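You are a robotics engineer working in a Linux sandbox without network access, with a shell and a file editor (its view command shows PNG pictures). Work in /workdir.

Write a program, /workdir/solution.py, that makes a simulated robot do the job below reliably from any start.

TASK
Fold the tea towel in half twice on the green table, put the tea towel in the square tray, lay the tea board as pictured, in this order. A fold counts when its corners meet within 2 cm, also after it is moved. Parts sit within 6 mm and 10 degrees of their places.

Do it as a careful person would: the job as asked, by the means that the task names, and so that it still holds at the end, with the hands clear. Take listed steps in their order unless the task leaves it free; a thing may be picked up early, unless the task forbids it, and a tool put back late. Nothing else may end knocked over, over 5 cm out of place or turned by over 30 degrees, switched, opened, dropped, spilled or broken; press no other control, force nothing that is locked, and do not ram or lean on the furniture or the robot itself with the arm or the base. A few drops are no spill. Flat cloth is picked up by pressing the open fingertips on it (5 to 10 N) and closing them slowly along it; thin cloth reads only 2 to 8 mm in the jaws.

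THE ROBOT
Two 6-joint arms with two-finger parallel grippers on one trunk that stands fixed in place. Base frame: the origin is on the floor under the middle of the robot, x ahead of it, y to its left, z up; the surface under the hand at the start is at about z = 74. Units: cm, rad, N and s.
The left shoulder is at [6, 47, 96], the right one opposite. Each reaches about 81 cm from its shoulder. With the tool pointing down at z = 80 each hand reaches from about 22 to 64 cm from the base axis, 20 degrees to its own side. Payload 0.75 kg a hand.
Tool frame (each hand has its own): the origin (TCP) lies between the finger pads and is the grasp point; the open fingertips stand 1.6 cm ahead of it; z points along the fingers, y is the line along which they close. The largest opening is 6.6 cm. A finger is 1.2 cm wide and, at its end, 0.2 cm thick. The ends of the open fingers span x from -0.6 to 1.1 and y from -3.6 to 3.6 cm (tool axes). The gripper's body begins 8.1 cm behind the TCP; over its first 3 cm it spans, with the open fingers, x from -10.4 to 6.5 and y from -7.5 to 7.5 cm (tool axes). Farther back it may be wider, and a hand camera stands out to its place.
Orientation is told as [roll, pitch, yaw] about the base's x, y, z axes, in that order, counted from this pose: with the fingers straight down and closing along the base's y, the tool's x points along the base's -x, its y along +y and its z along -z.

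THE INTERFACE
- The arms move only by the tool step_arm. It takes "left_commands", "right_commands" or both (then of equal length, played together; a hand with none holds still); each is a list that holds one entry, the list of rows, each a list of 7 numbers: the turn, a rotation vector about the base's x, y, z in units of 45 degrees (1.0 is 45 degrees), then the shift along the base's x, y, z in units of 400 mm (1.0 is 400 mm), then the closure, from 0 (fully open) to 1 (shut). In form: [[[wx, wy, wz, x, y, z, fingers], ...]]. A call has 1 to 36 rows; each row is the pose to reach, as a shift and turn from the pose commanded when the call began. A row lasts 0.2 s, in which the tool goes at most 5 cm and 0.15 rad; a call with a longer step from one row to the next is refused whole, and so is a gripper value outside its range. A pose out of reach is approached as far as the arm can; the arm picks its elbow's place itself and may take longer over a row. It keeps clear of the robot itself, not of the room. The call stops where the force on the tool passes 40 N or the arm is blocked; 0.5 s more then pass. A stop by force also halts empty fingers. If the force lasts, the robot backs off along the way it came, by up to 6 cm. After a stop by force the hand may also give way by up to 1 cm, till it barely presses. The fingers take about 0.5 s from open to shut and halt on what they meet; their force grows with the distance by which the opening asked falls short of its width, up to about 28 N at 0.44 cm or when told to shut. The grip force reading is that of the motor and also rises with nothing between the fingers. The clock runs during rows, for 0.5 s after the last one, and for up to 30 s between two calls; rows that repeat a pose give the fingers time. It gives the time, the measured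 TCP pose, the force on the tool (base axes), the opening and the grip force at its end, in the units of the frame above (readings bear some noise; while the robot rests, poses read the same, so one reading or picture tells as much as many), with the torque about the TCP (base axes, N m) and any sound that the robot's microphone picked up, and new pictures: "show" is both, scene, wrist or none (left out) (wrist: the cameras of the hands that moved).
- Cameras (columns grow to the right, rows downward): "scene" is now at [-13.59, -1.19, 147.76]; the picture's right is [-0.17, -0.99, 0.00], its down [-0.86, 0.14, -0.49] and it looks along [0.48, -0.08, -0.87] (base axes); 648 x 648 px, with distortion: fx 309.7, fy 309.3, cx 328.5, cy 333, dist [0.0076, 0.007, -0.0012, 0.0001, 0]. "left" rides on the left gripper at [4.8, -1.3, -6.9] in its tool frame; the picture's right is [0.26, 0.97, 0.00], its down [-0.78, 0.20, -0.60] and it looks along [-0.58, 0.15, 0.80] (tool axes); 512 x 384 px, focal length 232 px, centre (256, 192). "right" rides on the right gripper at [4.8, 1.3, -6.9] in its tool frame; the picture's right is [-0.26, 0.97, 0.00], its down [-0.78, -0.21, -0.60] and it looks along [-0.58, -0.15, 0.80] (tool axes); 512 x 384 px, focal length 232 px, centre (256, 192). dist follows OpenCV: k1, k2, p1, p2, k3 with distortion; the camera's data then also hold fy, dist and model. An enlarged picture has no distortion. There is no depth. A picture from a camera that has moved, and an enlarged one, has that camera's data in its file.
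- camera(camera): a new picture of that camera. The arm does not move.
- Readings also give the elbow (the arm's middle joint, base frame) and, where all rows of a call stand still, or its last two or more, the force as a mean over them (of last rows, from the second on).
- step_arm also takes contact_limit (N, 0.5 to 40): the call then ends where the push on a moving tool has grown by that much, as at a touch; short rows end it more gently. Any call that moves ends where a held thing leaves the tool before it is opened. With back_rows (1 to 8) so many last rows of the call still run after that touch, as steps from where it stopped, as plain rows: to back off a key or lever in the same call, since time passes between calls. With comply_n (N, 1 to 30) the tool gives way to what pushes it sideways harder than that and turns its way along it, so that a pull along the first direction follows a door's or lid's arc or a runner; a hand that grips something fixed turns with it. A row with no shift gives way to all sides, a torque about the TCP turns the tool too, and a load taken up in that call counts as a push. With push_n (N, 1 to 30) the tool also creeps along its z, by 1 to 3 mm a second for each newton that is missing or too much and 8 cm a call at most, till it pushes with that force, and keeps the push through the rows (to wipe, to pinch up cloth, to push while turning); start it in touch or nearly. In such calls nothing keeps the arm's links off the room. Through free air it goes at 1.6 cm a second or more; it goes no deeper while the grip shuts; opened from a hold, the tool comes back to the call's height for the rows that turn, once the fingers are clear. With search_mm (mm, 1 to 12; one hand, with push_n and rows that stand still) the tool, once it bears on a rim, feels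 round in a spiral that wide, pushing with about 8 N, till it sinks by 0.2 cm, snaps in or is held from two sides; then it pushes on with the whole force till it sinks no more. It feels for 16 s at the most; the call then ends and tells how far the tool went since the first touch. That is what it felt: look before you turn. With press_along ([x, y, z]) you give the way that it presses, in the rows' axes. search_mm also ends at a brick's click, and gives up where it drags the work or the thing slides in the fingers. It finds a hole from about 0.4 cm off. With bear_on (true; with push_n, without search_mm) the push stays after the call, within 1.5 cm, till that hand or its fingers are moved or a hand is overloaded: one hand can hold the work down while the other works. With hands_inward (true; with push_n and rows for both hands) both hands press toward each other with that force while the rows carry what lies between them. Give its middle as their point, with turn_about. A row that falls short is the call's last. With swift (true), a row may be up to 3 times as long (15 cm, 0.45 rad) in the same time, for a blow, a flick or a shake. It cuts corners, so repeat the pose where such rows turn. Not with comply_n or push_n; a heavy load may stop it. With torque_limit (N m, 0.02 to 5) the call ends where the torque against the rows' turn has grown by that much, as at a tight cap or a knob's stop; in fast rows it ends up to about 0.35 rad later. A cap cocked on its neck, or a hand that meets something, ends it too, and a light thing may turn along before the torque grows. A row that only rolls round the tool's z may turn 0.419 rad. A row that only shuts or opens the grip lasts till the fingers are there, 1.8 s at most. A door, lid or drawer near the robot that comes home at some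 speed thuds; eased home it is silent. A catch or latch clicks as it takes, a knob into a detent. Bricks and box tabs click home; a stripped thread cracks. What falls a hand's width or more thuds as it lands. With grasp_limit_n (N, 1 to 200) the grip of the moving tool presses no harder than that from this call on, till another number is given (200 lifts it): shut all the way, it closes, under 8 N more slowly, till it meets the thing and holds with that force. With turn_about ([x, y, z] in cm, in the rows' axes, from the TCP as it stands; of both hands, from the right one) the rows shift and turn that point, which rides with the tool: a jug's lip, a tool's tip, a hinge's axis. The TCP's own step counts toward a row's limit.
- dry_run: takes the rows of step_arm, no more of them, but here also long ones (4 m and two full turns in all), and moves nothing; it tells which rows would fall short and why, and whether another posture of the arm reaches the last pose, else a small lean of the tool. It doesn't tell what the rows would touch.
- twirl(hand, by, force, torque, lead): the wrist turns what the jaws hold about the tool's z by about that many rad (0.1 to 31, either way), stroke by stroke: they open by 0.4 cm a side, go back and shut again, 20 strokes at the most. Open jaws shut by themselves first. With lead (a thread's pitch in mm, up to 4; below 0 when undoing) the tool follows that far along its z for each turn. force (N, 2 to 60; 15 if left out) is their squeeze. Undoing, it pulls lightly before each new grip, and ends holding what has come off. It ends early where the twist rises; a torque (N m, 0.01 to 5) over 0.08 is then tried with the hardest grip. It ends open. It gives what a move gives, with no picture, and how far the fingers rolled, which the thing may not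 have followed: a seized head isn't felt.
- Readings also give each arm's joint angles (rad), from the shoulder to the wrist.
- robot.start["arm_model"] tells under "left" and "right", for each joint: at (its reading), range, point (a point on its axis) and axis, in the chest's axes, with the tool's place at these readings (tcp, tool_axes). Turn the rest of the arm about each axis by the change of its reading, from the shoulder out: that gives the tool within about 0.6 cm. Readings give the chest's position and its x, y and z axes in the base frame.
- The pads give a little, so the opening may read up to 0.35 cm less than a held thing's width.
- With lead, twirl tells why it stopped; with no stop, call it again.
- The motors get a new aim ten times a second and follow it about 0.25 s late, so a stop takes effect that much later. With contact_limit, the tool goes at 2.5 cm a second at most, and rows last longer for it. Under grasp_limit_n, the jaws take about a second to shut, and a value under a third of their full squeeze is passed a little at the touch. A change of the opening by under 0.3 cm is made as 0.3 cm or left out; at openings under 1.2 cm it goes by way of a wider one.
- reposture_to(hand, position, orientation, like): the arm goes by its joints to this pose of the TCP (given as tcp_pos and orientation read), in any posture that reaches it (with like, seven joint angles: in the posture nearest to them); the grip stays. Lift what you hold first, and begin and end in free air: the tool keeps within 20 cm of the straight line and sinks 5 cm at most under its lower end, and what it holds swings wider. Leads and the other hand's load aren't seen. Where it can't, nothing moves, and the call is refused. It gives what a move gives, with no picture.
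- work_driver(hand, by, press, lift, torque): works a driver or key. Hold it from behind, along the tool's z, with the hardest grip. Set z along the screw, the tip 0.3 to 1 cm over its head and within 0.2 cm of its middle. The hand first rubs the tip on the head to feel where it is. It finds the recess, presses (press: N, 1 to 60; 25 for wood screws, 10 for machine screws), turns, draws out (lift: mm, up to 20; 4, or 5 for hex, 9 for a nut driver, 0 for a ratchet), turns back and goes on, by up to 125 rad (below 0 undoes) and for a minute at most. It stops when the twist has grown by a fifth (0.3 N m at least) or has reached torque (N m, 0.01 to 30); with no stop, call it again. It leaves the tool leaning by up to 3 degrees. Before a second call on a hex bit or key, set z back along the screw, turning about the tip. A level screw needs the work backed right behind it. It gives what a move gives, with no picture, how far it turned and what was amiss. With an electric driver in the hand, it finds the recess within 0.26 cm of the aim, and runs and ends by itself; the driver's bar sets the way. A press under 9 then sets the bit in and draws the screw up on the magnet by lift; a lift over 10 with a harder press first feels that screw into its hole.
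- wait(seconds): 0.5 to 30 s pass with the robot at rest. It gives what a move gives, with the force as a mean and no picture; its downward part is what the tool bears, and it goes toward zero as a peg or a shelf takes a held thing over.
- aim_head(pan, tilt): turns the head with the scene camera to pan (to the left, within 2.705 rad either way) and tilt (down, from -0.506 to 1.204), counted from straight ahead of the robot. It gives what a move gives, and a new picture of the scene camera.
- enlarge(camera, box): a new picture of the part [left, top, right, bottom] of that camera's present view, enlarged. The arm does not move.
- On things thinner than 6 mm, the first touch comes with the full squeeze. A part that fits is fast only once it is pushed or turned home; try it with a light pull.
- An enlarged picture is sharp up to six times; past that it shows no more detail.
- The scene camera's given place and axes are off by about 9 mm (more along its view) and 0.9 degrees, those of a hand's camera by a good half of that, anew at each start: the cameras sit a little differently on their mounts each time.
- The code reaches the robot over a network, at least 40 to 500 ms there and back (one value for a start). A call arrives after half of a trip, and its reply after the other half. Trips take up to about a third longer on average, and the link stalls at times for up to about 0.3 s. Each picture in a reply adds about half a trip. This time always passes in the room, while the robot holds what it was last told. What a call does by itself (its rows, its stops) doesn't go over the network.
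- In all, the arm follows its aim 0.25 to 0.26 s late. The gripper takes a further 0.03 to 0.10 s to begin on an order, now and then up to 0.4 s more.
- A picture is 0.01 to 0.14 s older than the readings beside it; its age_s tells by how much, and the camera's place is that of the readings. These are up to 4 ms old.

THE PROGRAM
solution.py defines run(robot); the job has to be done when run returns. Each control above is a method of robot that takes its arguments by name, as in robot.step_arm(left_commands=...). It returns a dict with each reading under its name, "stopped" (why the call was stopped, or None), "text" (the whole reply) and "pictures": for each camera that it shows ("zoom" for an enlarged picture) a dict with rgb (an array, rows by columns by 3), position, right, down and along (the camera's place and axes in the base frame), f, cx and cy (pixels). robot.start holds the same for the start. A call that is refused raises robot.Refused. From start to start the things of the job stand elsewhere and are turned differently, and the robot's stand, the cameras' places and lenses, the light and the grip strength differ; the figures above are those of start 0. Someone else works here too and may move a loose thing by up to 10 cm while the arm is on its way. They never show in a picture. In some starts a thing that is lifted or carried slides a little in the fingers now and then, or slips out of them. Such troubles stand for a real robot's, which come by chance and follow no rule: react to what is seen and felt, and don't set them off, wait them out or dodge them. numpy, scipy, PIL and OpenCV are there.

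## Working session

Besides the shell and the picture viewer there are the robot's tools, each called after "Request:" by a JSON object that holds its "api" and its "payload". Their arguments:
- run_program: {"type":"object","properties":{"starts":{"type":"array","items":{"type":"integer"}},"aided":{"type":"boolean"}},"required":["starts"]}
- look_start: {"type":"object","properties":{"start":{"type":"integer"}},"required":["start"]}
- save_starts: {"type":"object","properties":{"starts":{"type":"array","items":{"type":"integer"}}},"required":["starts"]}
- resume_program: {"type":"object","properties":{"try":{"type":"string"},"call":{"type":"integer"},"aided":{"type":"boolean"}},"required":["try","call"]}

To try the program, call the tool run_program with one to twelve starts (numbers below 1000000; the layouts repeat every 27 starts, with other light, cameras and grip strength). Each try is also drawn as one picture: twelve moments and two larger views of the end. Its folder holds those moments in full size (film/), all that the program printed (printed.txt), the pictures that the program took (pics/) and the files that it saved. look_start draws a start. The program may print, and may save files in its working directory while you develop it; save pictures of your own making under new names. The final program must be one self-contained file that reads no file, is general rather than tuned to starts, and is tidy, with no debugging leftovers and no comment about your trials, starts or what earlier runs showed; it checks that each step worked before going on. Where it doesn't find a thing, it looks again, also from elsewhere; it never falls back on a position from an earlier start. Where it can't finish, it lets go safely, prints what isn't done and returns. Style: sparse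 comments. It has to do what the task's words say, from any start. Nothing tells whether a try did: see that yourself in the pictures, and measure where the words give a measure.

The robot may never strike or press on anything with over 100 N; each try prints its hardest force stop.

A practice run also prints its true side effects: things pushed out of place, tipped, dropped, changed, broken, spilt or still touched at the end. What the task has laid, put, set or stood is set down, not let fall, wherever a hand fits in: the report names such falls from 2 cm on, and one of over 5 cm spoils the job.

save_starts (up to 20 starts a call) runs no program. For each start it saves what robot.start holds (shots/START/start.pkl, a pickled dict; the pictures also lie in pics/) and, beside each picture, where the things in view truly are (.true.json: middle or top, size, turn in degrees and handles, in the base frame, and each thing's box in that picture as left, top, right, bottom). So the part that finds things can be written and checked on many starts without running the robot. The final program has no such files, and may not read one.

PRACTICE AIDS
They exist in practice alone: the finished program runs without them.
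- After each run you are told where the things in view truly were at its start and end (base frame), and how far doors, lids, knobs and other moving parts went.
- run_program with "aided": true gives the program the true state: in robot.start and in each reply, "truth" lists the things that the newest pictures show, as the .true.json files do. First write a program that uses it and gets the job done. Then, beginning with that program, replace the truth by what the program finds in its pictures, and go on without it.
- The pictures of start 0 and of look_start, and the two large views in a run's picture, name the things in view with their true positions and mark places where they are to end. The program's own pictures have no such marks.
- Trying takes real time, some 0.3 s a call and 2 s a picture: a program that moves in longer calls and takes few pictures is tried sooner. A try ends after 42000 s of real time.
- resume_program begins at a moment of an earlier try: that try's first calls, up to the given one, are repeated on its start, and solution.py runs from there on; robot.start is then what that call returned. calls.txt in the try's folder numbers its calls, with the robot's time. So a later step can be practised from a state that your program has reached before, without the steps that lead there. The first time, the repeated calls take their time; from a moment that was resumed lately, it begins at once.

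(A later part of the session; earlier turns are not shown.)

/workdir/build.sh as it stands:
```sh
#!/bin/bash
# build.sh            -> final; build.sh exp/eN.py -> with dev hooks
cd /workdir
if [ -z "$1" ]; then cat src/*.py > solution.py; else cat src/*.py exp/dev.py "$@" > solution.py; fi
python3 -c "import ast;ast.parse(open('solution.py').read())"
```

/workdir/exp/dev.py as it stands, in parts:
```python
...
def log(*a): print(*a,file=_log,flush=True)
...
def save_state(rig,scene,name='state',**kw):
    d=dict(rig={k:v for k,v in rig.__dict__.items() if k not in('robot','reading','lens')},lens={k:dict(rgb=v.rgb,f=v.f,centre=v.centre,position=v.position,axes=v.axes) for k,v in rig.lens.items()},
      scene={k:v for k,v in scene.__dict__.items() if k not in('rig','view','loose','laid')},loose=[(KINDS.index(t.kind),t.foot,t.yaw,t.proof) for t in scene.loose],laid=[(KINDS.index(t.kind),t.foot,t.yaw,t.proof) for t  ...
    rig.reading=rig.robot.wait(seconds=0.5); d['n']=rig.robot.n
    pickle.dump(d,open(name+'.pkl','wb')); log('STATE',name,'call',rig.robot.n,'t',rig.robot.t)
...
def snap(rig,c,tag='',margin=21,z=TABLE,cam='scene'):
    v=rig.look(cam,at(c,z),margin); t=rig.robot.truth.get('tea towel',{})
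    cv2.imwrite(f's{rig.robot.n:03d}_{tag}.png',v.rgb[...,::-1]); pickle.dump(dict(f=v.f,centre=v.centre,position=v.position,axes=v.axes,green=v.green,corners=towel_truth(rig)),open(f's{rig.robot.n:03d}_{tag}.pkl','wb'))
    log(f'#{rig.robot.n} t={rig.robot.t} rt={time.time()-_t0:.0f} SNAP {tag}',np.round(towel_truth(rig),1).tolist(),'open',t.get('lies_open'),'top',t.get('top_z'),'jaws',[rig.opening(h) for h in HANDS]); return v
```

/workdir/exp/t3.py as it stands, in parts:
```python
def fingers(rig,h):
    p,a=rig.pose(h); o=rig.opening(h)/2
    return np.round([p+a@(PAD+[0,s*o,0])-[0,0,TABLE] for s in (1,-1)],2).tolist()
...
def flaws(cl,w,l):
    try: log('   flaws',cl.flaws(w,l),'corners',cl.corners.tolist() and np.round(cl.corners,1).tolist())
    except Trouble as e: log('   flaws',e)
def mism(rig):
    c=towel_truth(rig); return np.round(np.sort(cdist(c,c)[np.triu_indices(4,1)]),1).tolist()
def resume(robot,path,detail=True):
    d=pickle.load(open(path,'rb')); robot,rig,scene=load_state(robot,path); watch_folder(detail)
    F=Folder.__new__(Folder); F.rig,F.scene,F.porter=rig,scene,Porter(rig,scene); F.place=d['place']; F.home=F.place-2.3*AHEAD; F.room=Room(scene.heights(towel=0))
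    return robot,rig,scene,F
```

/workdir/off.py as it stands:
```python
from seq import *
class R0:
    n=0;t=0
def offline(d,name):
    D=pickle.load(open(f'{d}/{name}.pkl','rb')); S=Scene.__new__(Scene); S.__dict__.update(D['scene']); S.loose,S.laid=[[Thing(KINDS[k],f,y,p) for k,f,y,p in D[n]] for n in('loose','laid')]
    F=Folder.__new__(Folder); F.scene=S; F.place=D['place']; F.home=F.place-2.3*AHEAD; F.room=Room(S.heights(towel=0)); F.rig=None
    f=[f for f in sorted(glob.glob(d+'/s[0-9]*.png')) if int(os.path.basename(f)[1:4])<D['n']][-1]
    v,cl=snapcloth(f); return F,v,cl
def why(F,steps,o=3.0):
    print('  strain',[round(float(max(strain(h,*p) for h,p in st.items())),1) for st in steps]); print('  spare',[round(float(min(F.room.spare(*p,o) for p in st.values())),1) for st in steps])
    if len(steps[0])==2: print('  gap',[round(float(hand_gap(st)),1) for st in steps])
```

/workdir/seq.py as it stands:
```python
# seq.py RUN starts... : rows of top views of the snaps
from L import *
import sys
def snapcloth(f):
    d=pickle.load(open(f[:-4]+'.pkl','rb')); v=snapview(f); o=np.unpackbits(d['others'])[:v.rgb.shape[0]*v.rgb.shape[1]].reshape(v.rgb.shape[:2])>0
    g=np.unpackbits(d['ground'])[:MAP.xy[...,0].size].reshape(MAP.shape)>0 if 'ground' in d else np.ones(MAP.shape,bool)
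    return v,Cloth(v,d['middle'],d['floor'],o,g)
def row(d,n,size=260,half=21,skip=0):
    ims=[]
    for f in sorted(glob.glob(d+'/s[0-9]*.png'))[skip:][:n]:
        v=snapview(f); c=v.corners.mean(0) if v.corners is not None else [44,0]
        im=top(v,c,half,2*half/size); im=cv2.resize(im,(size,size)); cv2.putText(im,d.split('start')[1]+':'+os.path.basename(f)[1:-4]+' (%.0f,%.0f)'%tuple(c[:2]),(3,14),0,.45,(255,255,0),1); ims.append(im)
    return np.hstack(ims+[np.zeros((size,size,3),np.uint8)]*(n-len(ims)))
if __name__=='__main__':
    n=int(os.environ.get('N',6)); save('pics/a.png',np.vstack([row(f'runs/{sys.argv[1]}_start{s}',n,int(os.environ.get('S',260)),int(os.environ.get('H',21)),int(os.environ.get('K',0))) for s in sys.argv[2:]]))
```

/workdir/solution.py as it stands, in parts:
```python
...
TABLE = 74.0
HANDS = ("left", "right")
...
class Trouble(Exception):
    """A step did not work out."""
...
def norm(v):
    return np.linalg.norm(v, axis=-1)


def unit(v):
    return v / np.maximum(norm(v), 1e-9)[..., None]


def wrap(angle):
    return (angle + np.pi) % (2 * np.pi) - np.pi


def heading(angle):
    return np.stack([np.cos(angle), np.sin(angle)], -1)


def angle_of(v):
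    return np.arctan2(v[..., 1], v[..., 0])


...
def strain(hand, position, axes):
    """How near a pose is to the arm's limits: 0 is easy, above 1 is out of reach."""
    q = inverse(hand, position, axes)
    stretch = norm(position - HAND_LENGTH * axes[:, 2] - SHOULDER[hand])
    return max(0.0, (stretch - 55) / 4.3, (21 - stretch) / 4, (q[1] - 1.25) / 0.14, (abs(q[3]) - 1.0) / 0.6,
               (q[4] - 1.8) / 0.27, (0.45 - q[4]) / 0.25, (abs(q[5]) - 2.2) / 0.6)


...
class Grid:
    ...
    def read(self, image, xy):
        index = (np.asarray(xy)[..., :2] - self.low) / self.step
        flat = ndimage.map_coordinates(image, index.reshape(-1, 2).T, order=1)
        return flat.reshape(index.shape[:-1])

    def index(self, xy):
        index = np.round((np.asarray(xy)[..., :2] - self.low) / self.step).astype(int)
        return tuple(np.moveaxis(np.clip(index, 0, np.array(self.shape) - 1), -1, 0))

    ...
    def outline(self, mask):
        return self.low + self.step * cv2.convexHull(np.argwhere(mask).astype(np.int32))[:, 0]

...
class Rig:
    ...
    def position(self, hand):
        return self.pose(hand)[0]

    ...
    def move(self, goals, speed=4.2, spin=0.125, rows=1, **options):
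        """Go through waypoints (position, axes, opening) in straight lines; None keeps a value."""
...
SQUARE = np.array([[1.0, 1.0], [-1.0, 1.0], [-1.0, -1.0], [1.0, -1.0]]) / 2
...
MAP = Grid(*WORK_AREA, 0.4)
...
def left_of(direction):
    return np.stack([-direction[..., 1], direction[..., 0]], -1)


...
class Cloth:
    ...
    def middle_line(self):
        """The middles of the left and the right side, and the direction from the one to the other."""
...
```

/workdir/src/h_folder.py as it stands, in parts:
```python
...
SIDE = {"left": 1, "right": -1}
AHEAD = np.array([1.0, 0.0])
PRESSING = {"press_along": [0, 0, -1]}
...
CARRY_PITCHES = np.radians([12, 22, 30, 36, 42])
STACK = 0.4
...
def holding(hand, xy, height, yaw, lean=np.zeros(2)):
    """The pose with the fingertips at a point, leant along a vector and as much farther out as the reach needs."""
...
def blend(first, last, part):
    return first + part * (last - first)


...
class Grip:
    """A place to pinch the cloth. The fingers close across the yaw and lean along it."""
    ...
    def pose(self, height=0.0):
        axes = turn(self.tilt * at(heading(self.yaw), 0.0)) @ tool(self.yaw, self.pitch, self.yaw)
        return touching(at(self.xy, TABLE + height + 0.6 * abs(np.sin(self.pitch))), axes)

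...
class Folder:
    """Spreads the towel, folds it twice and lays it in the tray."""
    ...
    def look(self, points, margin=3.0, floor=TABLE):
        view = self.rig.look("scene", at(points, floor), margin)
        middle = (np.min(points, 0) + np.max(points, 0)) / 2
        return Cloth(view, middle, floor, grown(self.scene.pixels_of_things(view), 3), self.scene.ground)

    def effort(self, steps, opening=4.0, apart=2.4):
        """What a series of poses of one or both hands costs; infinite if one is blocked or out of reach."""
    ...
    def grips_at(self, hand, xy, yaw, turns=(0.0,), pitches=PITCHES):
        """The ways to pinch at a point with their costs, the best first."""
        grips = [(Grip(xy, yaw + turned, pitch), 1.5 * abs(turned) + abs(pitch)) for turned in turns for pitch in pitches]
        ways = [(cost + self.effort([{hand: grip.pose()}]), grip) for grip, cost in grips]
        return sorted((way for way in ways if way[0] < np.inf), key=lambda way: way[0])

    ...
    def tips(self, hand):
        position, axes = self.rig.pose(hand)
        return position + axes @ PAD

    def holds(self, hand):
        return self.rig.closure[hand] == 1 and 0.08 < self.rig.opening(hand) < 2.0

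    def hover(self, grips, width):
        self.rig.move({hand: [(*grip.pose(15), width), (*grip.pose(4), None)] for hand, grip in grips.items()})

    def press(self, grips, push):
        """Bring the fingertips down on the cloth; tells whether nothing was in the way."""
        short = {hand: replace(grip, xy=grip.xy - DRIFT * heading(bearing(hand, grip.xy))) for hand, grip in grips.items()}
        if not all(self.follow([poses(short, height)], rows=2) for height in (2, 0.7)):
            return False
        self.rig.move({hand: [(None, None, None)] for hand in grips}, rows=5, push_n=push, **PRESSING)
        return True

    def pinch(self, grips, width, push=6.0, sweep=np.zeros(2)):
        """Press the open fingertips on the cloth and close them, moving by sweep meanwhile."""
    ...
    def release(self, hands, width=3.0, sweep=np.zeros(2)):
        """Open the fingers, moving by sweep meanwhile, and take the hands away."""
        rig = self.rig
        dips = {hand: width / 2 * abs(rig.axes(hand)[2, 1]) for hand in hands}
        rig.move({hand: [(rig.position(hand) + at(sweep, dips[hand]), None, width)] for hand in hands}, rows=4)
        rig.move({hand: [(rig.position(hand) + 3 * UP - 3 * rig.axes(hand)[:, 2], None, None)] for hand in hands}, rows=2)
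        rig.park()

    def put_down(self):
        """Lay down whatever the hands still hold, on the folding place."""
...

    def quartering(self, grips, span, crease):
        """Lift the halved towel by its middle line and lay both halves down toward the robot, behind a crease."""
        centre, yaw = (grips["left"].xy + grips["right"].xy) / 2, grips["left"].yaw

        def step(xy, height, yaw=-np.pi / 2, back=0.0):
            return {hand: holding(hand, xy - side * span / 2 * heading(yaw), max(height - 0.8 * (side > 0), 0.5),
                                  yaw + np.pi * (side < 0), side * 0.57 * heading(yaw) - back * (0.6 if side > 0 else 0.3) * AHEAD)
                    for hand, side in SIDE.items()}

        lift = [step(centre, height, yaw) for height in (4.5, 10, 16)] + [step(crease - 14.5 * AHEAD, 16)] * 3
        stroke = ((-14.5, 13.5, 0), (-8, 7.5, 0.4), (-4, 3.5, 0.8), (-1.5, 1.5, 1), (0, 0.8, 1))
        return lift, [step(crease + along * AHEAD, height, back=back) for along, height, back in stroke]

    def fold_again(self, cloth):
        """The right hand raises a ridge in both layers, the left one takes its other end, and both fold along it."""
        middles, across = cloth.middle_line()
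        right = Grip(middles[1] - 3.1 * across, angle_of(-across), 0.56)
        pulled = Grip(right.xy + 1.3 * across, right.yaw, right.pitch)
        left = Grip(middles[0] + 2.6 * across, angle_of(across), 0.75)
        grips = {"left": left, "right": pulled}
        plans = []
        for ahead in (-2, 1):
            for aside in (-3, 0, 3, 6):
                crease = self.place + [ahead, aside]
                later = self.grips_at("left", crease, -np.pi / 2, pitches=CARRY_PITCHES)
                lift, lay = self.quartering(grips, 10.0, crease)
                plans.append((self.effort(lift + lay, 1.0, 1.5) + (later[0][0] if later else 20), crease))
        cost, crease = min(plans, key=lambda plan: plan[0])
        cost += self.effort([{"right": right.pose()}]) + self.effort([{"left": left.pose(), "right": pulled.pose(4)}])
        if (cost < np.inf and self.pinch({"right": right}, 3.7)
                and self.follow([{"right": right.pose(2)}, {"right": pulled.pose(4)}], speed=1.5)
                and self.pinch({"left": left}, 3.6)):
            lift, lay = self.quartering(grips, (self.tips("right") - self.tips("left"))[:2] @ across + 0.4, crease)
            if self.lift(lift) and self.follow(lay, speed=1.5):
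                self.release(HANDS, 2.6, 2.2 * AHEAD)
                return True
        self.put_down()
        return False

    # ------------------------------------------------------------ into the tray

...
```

View /workdir/pics/a.png

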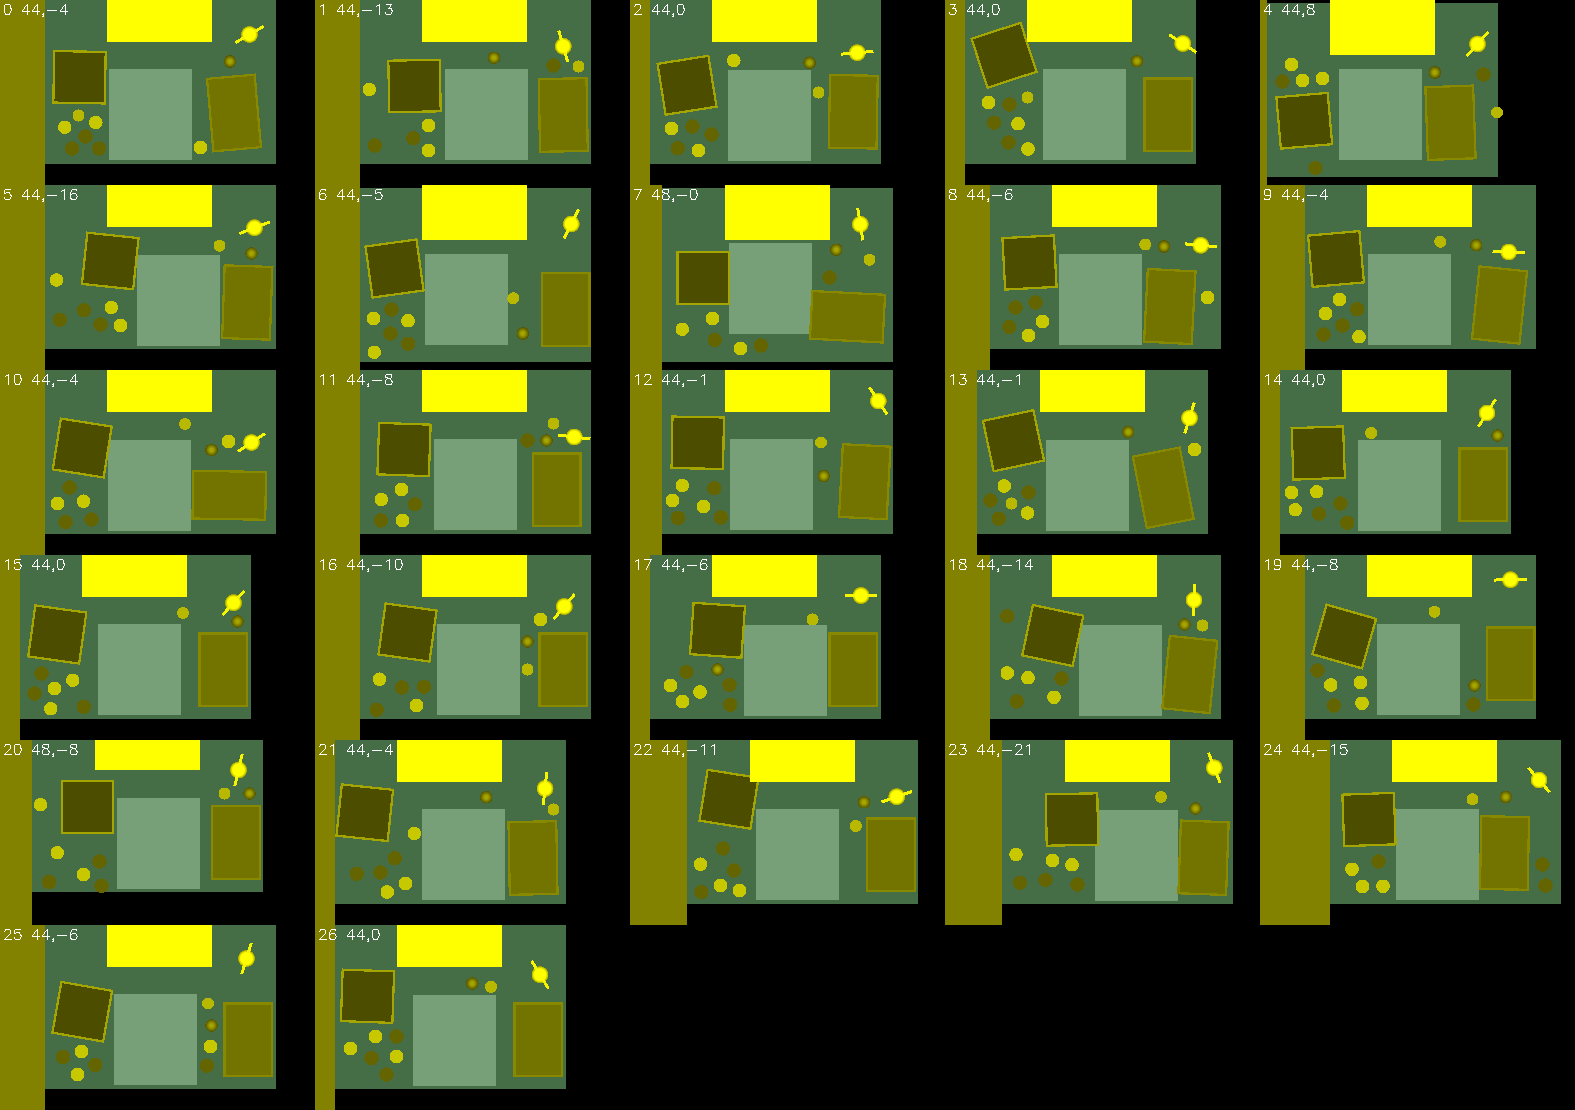

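```bash
cd /workdir; python3 - <<'E'
s=open('src/h_folder.py').read()
i=s.index('    def quartering(self')
s=s[:i]+'''    def quartering(self, grips, span, crease):
        """Lift the halved towel by its middle line and lay both halves down toward the robot, behind a crease."""
        centre, yaw = (grips["left"].xy + grips["right"].xy) / 2, grips["left"].yaw

        def step(xy, height, yaw=-np.pi / 2, back=0.0):
            return {hand: holding(hand, xy - side * span / 2 * heading(yaw), max(height - 0.3 * (side > 0), 0.7),
                                  yaw + np.pi * (side < 0), side * 0.57 * heading(yaw) - back * AHEAD)
                    for hand, side in SIDE.items()}

        start = np.array([self.place[0] - 16.5, crease[1]])
        lift = [step(centre, height, yaw) for height in (5, 10, 16)] + [step(start, 16)] * 3
        stroke = ((0.05, 13.5, 0), (0.3, 10.5, 0), (0.6, 6.5, 0.1), (0.9, 1.8, 0.2), (1, 0.8, 0.2))
        return lift, [step(blend(start, crease, part), height, back=back) for part, height, back in stroke]

    def take_ridge(self, grip):
        """Close the left hand on a ridge that stands clear of the table."""
        self.hover({"left": grip}, 5.6)
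        if self.follow([{"left": grip.pose(height)} for height in (2, 0.9, 0.9)], rows=2):
            self.rig.move({"left": [(None, None, 0.0)]}, rows=8, grasp_limit_n=200)
        return self.holds("left")

    def fold_again(self, cloth):
        """The right hand raises a ridge in both layers, the left one takes its other end, and both fold along it."""
        middles, across = cloth.middle_line()
        right = Grip(middles[1] - 3.1 * across, angle_of(-across), 0.56)
        pulled = Grip(right.xy + 1.3 * across, right.yaw, right.pitch)
        left = Grip(middles[0] + 3.1 * across, angle_of(across), 0.7)
        grips = {"left": left, "right": pulled}
        plans = []
        for ahead in (6,):
            for aside in (-2,):
                crease = self.place + [ahead, aside]
                later = self.grips_at("left", crease, -np.pi / 2, pitches=CARRY_PITCHES)
                lift, lay = self.quartering(grips, 10.0, crease)
                plans.append((self.effort(lift + lay, 1.0, 1.0) + (later[0][0] if later else 20), crease))
        cost, crease = min(plans, key=lambda plan: plan[0])
        cost += self.effort([{"right": right.pose()}]) + self.effort([{"left": left.pose(), "right": pulled.pose(4)}])
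        if (cost < np.inf and self.pinch({"right": right}, 3.7)
                and self.lift([{"right": right.pose(2)}, {"right": pulled.pose(4)}]) and self.take_ridge(left)):
            lift, lay = self.quartering(grips, (self.tips("right") - self.tips("left"))[:2] @ across + 0.3, crease)
            if self.lift(lift) and self.follow(lay, speed=1.8):
                self.release(HANDS, 3.0, 1.5 * AHEAD)
                return True
        self.put_down()
        return False

    # ------------------------------------------------------------ into the tray

    def take_edge(self, hand, grip, outward):
        """Take an edge by its faces: the inner finger stays where it lands, the outer one sweeps up to it."""
        rig, width = self.rig, 5.0

        def opened(opening):
            tilt = np.sign(left_of(outward) @ heading(grip.yaw)) * min(STACK / max(opening, 0.01), 0.3)
            return Grip(grip.xy + opening / 2 * outward, grip.yaw, grip.pitch, tilt)

        self.hover({hand: opened(width)}, width)
        if not self.press({hand: opened(width)}, 6.0):
            return False
        landed = rig.position(hand) - opened(width).pose()[0]
        rig.move({hand: [(opened(opening).pose()[0] + landed, opened(opening).pose()[1], opening)
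                         for opening in np.linspace(width, 0, 11)[1:]]}, push_n=6.0, grasp_limit_n=200, **PRESSING)
        if rig.opening(hand) > 1.2:
            rig.move({hand: [(None, None, 0.0)]}, rows=3)
        return self.holds(hand)

    def drawing(self, hand, grip, outward, onward):
        """Draw the folded towel by its crease round a bend and over the tray's rim, to lie along onward."""
        gate, end = (self.scene.tray[:2] + along * onward for along in (-13, 4.3))
        swing, t = 0.45 * norm(gate - grip.xy), np.linspace(0, 1, 10)[:, None]
        way = ((1 - t) ** 2 * ((1 + 2 * t) * grip.xy + 3 * t * swing * outward)
               + t ** 2 * ((3 - 2 * t) * gate - 3 * (1 - t) * swing * onward))
        way = np.vstack([way, np.linspace(gate, end, 8)[1:]])
        turns = wrap(angle_of(np.gradient(way, axis=0)) - angle_of(outward))
        turns[0] = 0
        to_go = np.cumsum(norm(np.diff(way, axis=0, append=way[-1:]))[::-1])[::-1]
        heights = np.interp(to_go, [0, 2.5, 9, 18, 26], [1.2, 2.3, 5.5, 5.8, 2.5])
        backward = np.sign(left_of(outward) @ heading(grip.yaw))
        choices = [[Grip(xy, grip.yaw + turned, grip.pitch, backward * tilt).pose(height) for tilt in np.arange(0.3, 0.81, 0.1)]
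                   for xy, turned, height in zip(way, turns, heights)]
        tilts = ndimage.maximum_filter1d([np.argmin([max(strain(hand, *pose), 0.5) for pose in row]) for row in choices], 3)
        return [{hand: row[tilt]} for row, tilt in zip(choices, tilts)]

    def to_tray(self, cloth):
        near_left, near_right, far_right, far_left = cloth.corners
        outward = left_of(unit(near_right - near_left))
        middle = (near_left + near_right + far_right + far_left) / 4
        xy = middle + (((near_left + near_right) / 2 - middle) @ outward + 10.5) * outward
        onward = max(heading(self.scene.tray[2] + np.arange(4) * np.pi / 2), key=lambda way: way[1])
        plans = []
        for facing in (-1, 1):
            for cost, grip in self.grips_at("left", xy + 2.5 * outward, angle_of(facing * left_of(outward)), pitches=CARRY_PITCHES):
                grip.xy = xy
                steps = self.drawing("left", grip, outward, onward)
                plans.append((cost + self.effort(steps, 1.0), grip, steps))
        cost, grip, steps = min(plans, key=lambda plan: plan[0], default=(np.inf,) * 3)
        if cost == np.inf:
            raise Trouble("there is no way to the tray")
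        if self.take_edge("left", grip, outward) and self.lift(steps):
            self.release(["left"], 2.8, 1.4 * onward)
            return True
        self.put_down()
        return False
'''
open('src/h_folder.py','w').write(s)
E
cat > exp/e18.py <<'E'
SRC='/workdir/runs/032_start14/h1.pkl'
def run(robot):
    f0=Folder.follow
    robot,rig,scene,F=resume(robot,SRC,False)
    def follow(steps,**k):
        if len(steps[0])==2 and len(steps)>=3:
            for part in ([steps[:3],steps[3:]] if k.get('speed')==1.8 else [steps]):
                r=f0(F,part,**k); t=F.tips('left'); log('  tips',t-[0,0,TABLE]); snap(rig,t[:2],'w',5,t[2]-1,'left')
            return r
        if len(steps)>10:
            for part in (steps[:7],steps[7:10],steps[10:13],steps[13:]):
                r=f0(F,part,**k); t=F.tips('left'); log('  tips',t-[0,0,TABLE]); snap(rig,t[:2],'d',15)
            return r
        return f0(F,steps,**k)
    F.follow=follow
    p0=F.take_ridge; e0=F.take_edge
    def tr(g):
        r=p0(g); log('ridge',fingers(rig,'left')); snap(rig,F.tips('left')[:2],'shut',5,TABLE,'left'); return r
    def te(*a):
        r=e0(*a); log(a[1]); snap(rig,F.tips('left')[:2],'edge',15); return r
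    F.take_ridge=tr; F.take_edge=te
    try:
        cl=F.look(MAP.outline(scene.towel)); F.fold_again(cl); cl=F.look(F.place+SQUARE*24); print(mism(rig)); flaws(cl,14.2,14.2)
        save_state(rig,scene,'h2',place=F.place)
        F.to_tray(cl); snap(rig,scene.tray[:2],'tray',14); print('tray',mism(rig))
    except Exception: log(traceback.format_exc()); print('crash')
E
./build.sh exp/t3.py exp/e18.py
cat > t.py <<'E'
from off import *
F,v,cl=offline('runs/032_start14','h1')
print([(t.kind.name,t.foot[:2]) for t in F.scene.loose])
for pitch in CARRY_PITCHES:
    g=Grip(np.array([47.5,-2.]),-np.pi/2,pitch); st=F.drawing('left',g,AHEAD,heading(1.6)); print(pitch); why(F,st,1.0)
g={'left':Grip(np.array([41,4.]),-np.pi/2),'right':Grip(np.array([41,-6.]),np.pi/2)}
a,b=F.quartering(g,10,F.place+[6,-2]); why(F,a+b,1.)
E
cp solution.py /tmp/sol.py; ./build.sh; python3 t.py; cp /tmp/sol.py solution.py
```

```text
[('pot', array([ 72.04, -35.28])), ('cup stand', array([36.04, 23.64])), ('cup stand', array([28.28, 20.88])), ('cup stand', array([31.96, 32.12])), ('cup', array([33.56, 41.6 ])), ('cup', array([40.76, 32.96])), ('cup', array([41.28, 40.36])), ('infuser', array([64.12, 11.08])), ('lid', array([ 63.  , -40.96]))]
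0.20943951023931956
  strain [2.5, 2.5, 2.2, 2.5, 1.0, 0.4, 0.0, 0.0, 0.0, 0.0, 0.0, 0.0, 0.0, 0.0, 0.0, 0.0, 0.0]
  spare [11.9, 8.8, 5.5, 0.7, 1.5, 2.3, 3.1, 3.4, 4.3, 4.3, 4.3, 5.0, 6.1, 7.9, 7.7, 5.6, 3.2]
0.3839724354387525
  strain [2.3, 2.3, 2.4, 0.9, 0.4, 0.1, 0.0, 0.0, 0.0, 0.0, 0.0, 0.0, 0.0, 0.1, 0.1, 0.2, 0.2]
  spare [12.1, 9.5, 5.5, 4.7, 5.1, 4.4, 3.4, 3.6, 7.1, 7.1, 7.1, 7.6, 8.4, 9.6, 9.6, 6.5, 3.2]
0.5235987755982988
  strain [2.4, 1.6, 0.7, 0.3, 0.0, 0.0, 0.2, 0.3, 0.4, 0.6, 0.7, 0.8, 0.7, 0.6, 0.7, 0.8, 0.7]
  spare [11.9, 9.9, 8.3, 7.9, 7.1, 4.7, 3.7, 4.4, 9.1, 9.1, 9.1, 10.0, 11.7, 10.8, 9.0, 2.8, 2.3]
0.6283185307179586
  strain [1.2, 0.8, 0.3, 0.0, 0.5, 0.6, 0.6, 0.7, 0.8, 1.0, 1.2, 1.6, 1.5, 1.3, 1.7, 1.7, 1.6]
  spare [11.9, 10.7, 9.5, 9.1, 7.1, 4.7, 3.8, 4.4, 10.3, 10.7, 10.7, 11.1, 12.0, 13.3, -0.1, -0.9, -1.0]
0.7330382858376184
  strain [0.7, 0.4, 0.1, 0.3, 1.2, 1.0, 0.8, 0.8, 0.9, 1.1, 1.2, 1.7, 2.4, 2.3, 2.2, 2.1, 2.0]
  spare [9.8, 9.2, 5.5, 8.0, 6.8, 5.0, 3.8, 4.5, 11.9, 11.9, 12.3, 12.4, 4.3, 0.7, -0.5, -0.9, -1.0]
  strain [0.0, 0.0, 0.0, 0.0, 0.0, 0.0, 0.0, 0.0, 0.0, 0.2, 0.5]
  spare [22.3, 22.3, 22.3, 36.7, 36.7, 36.7, 35.5, 29.9, 21.5, 9.6, 7.6]
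  gap [2.1, 2.1, 2.1, 2.1, 2.1, 2.1, 2.1, 2.1, 1.9, 1.7, 2.0]
```

```bash
cd /workdir && ls && wc -l src/*.py exp/*.py
```

```text
L.py
build.sh
calfit.py
calmod.py
calmod2.py
calplan.py
calrep.py
col.py
cv.py
data
det.py
exp
fake.py
ff.py
fr.py
fz.py
kin.py
kinfit.py
last.sh
lg.sh
mont.py
obs.pkl
off.py
pics
plans.py
potp.py
prof.py
r.sh
runs
sc.py
seq.py
shots
show_truth.py
sight.pkl
slots
solution.py
src
start0
t.py
tp.py
tp2.py
vis.py
zones.py
zz.py
   461 src/a_core.py
   195 src/b_board.py
   129 src/c_things.py
   167 src/d_scene.py
   133 src/e_porter.py
   263 src/f_hands.py
   155 src/g_cloth.py
   439 src/h_folder.py
   103 exp/dev.py
    15 exp/e1.py
     4 exp/e10.py
     6 exp/e11.py
     7 exp/e12.py
    18 exp/e13.py
    22 exp/e14.py
    25 exp/e15.py
     8 exp/e16.py
    13 exp/e17.py
    26 exp/e18.py
    12 exp/e19.py
    22 exp/e2.py
    10 exp/e3.py
    25 exp/e4.py
     6 exp/e5.py
    24 exp/e6.py
    22 exp/e7.py
    16 exp/e8.py
    17 exp/e9.py
    67 exp/lib0.py
    96 exp/t2.py
    42 exp/t3.py
    10 exp/t4.py
    29 exp/t5.py
    57 exp/t6.py
    50 exp/t7.py
    18 exp/t8.py
    86 exp/tl.py
  2798 total
```

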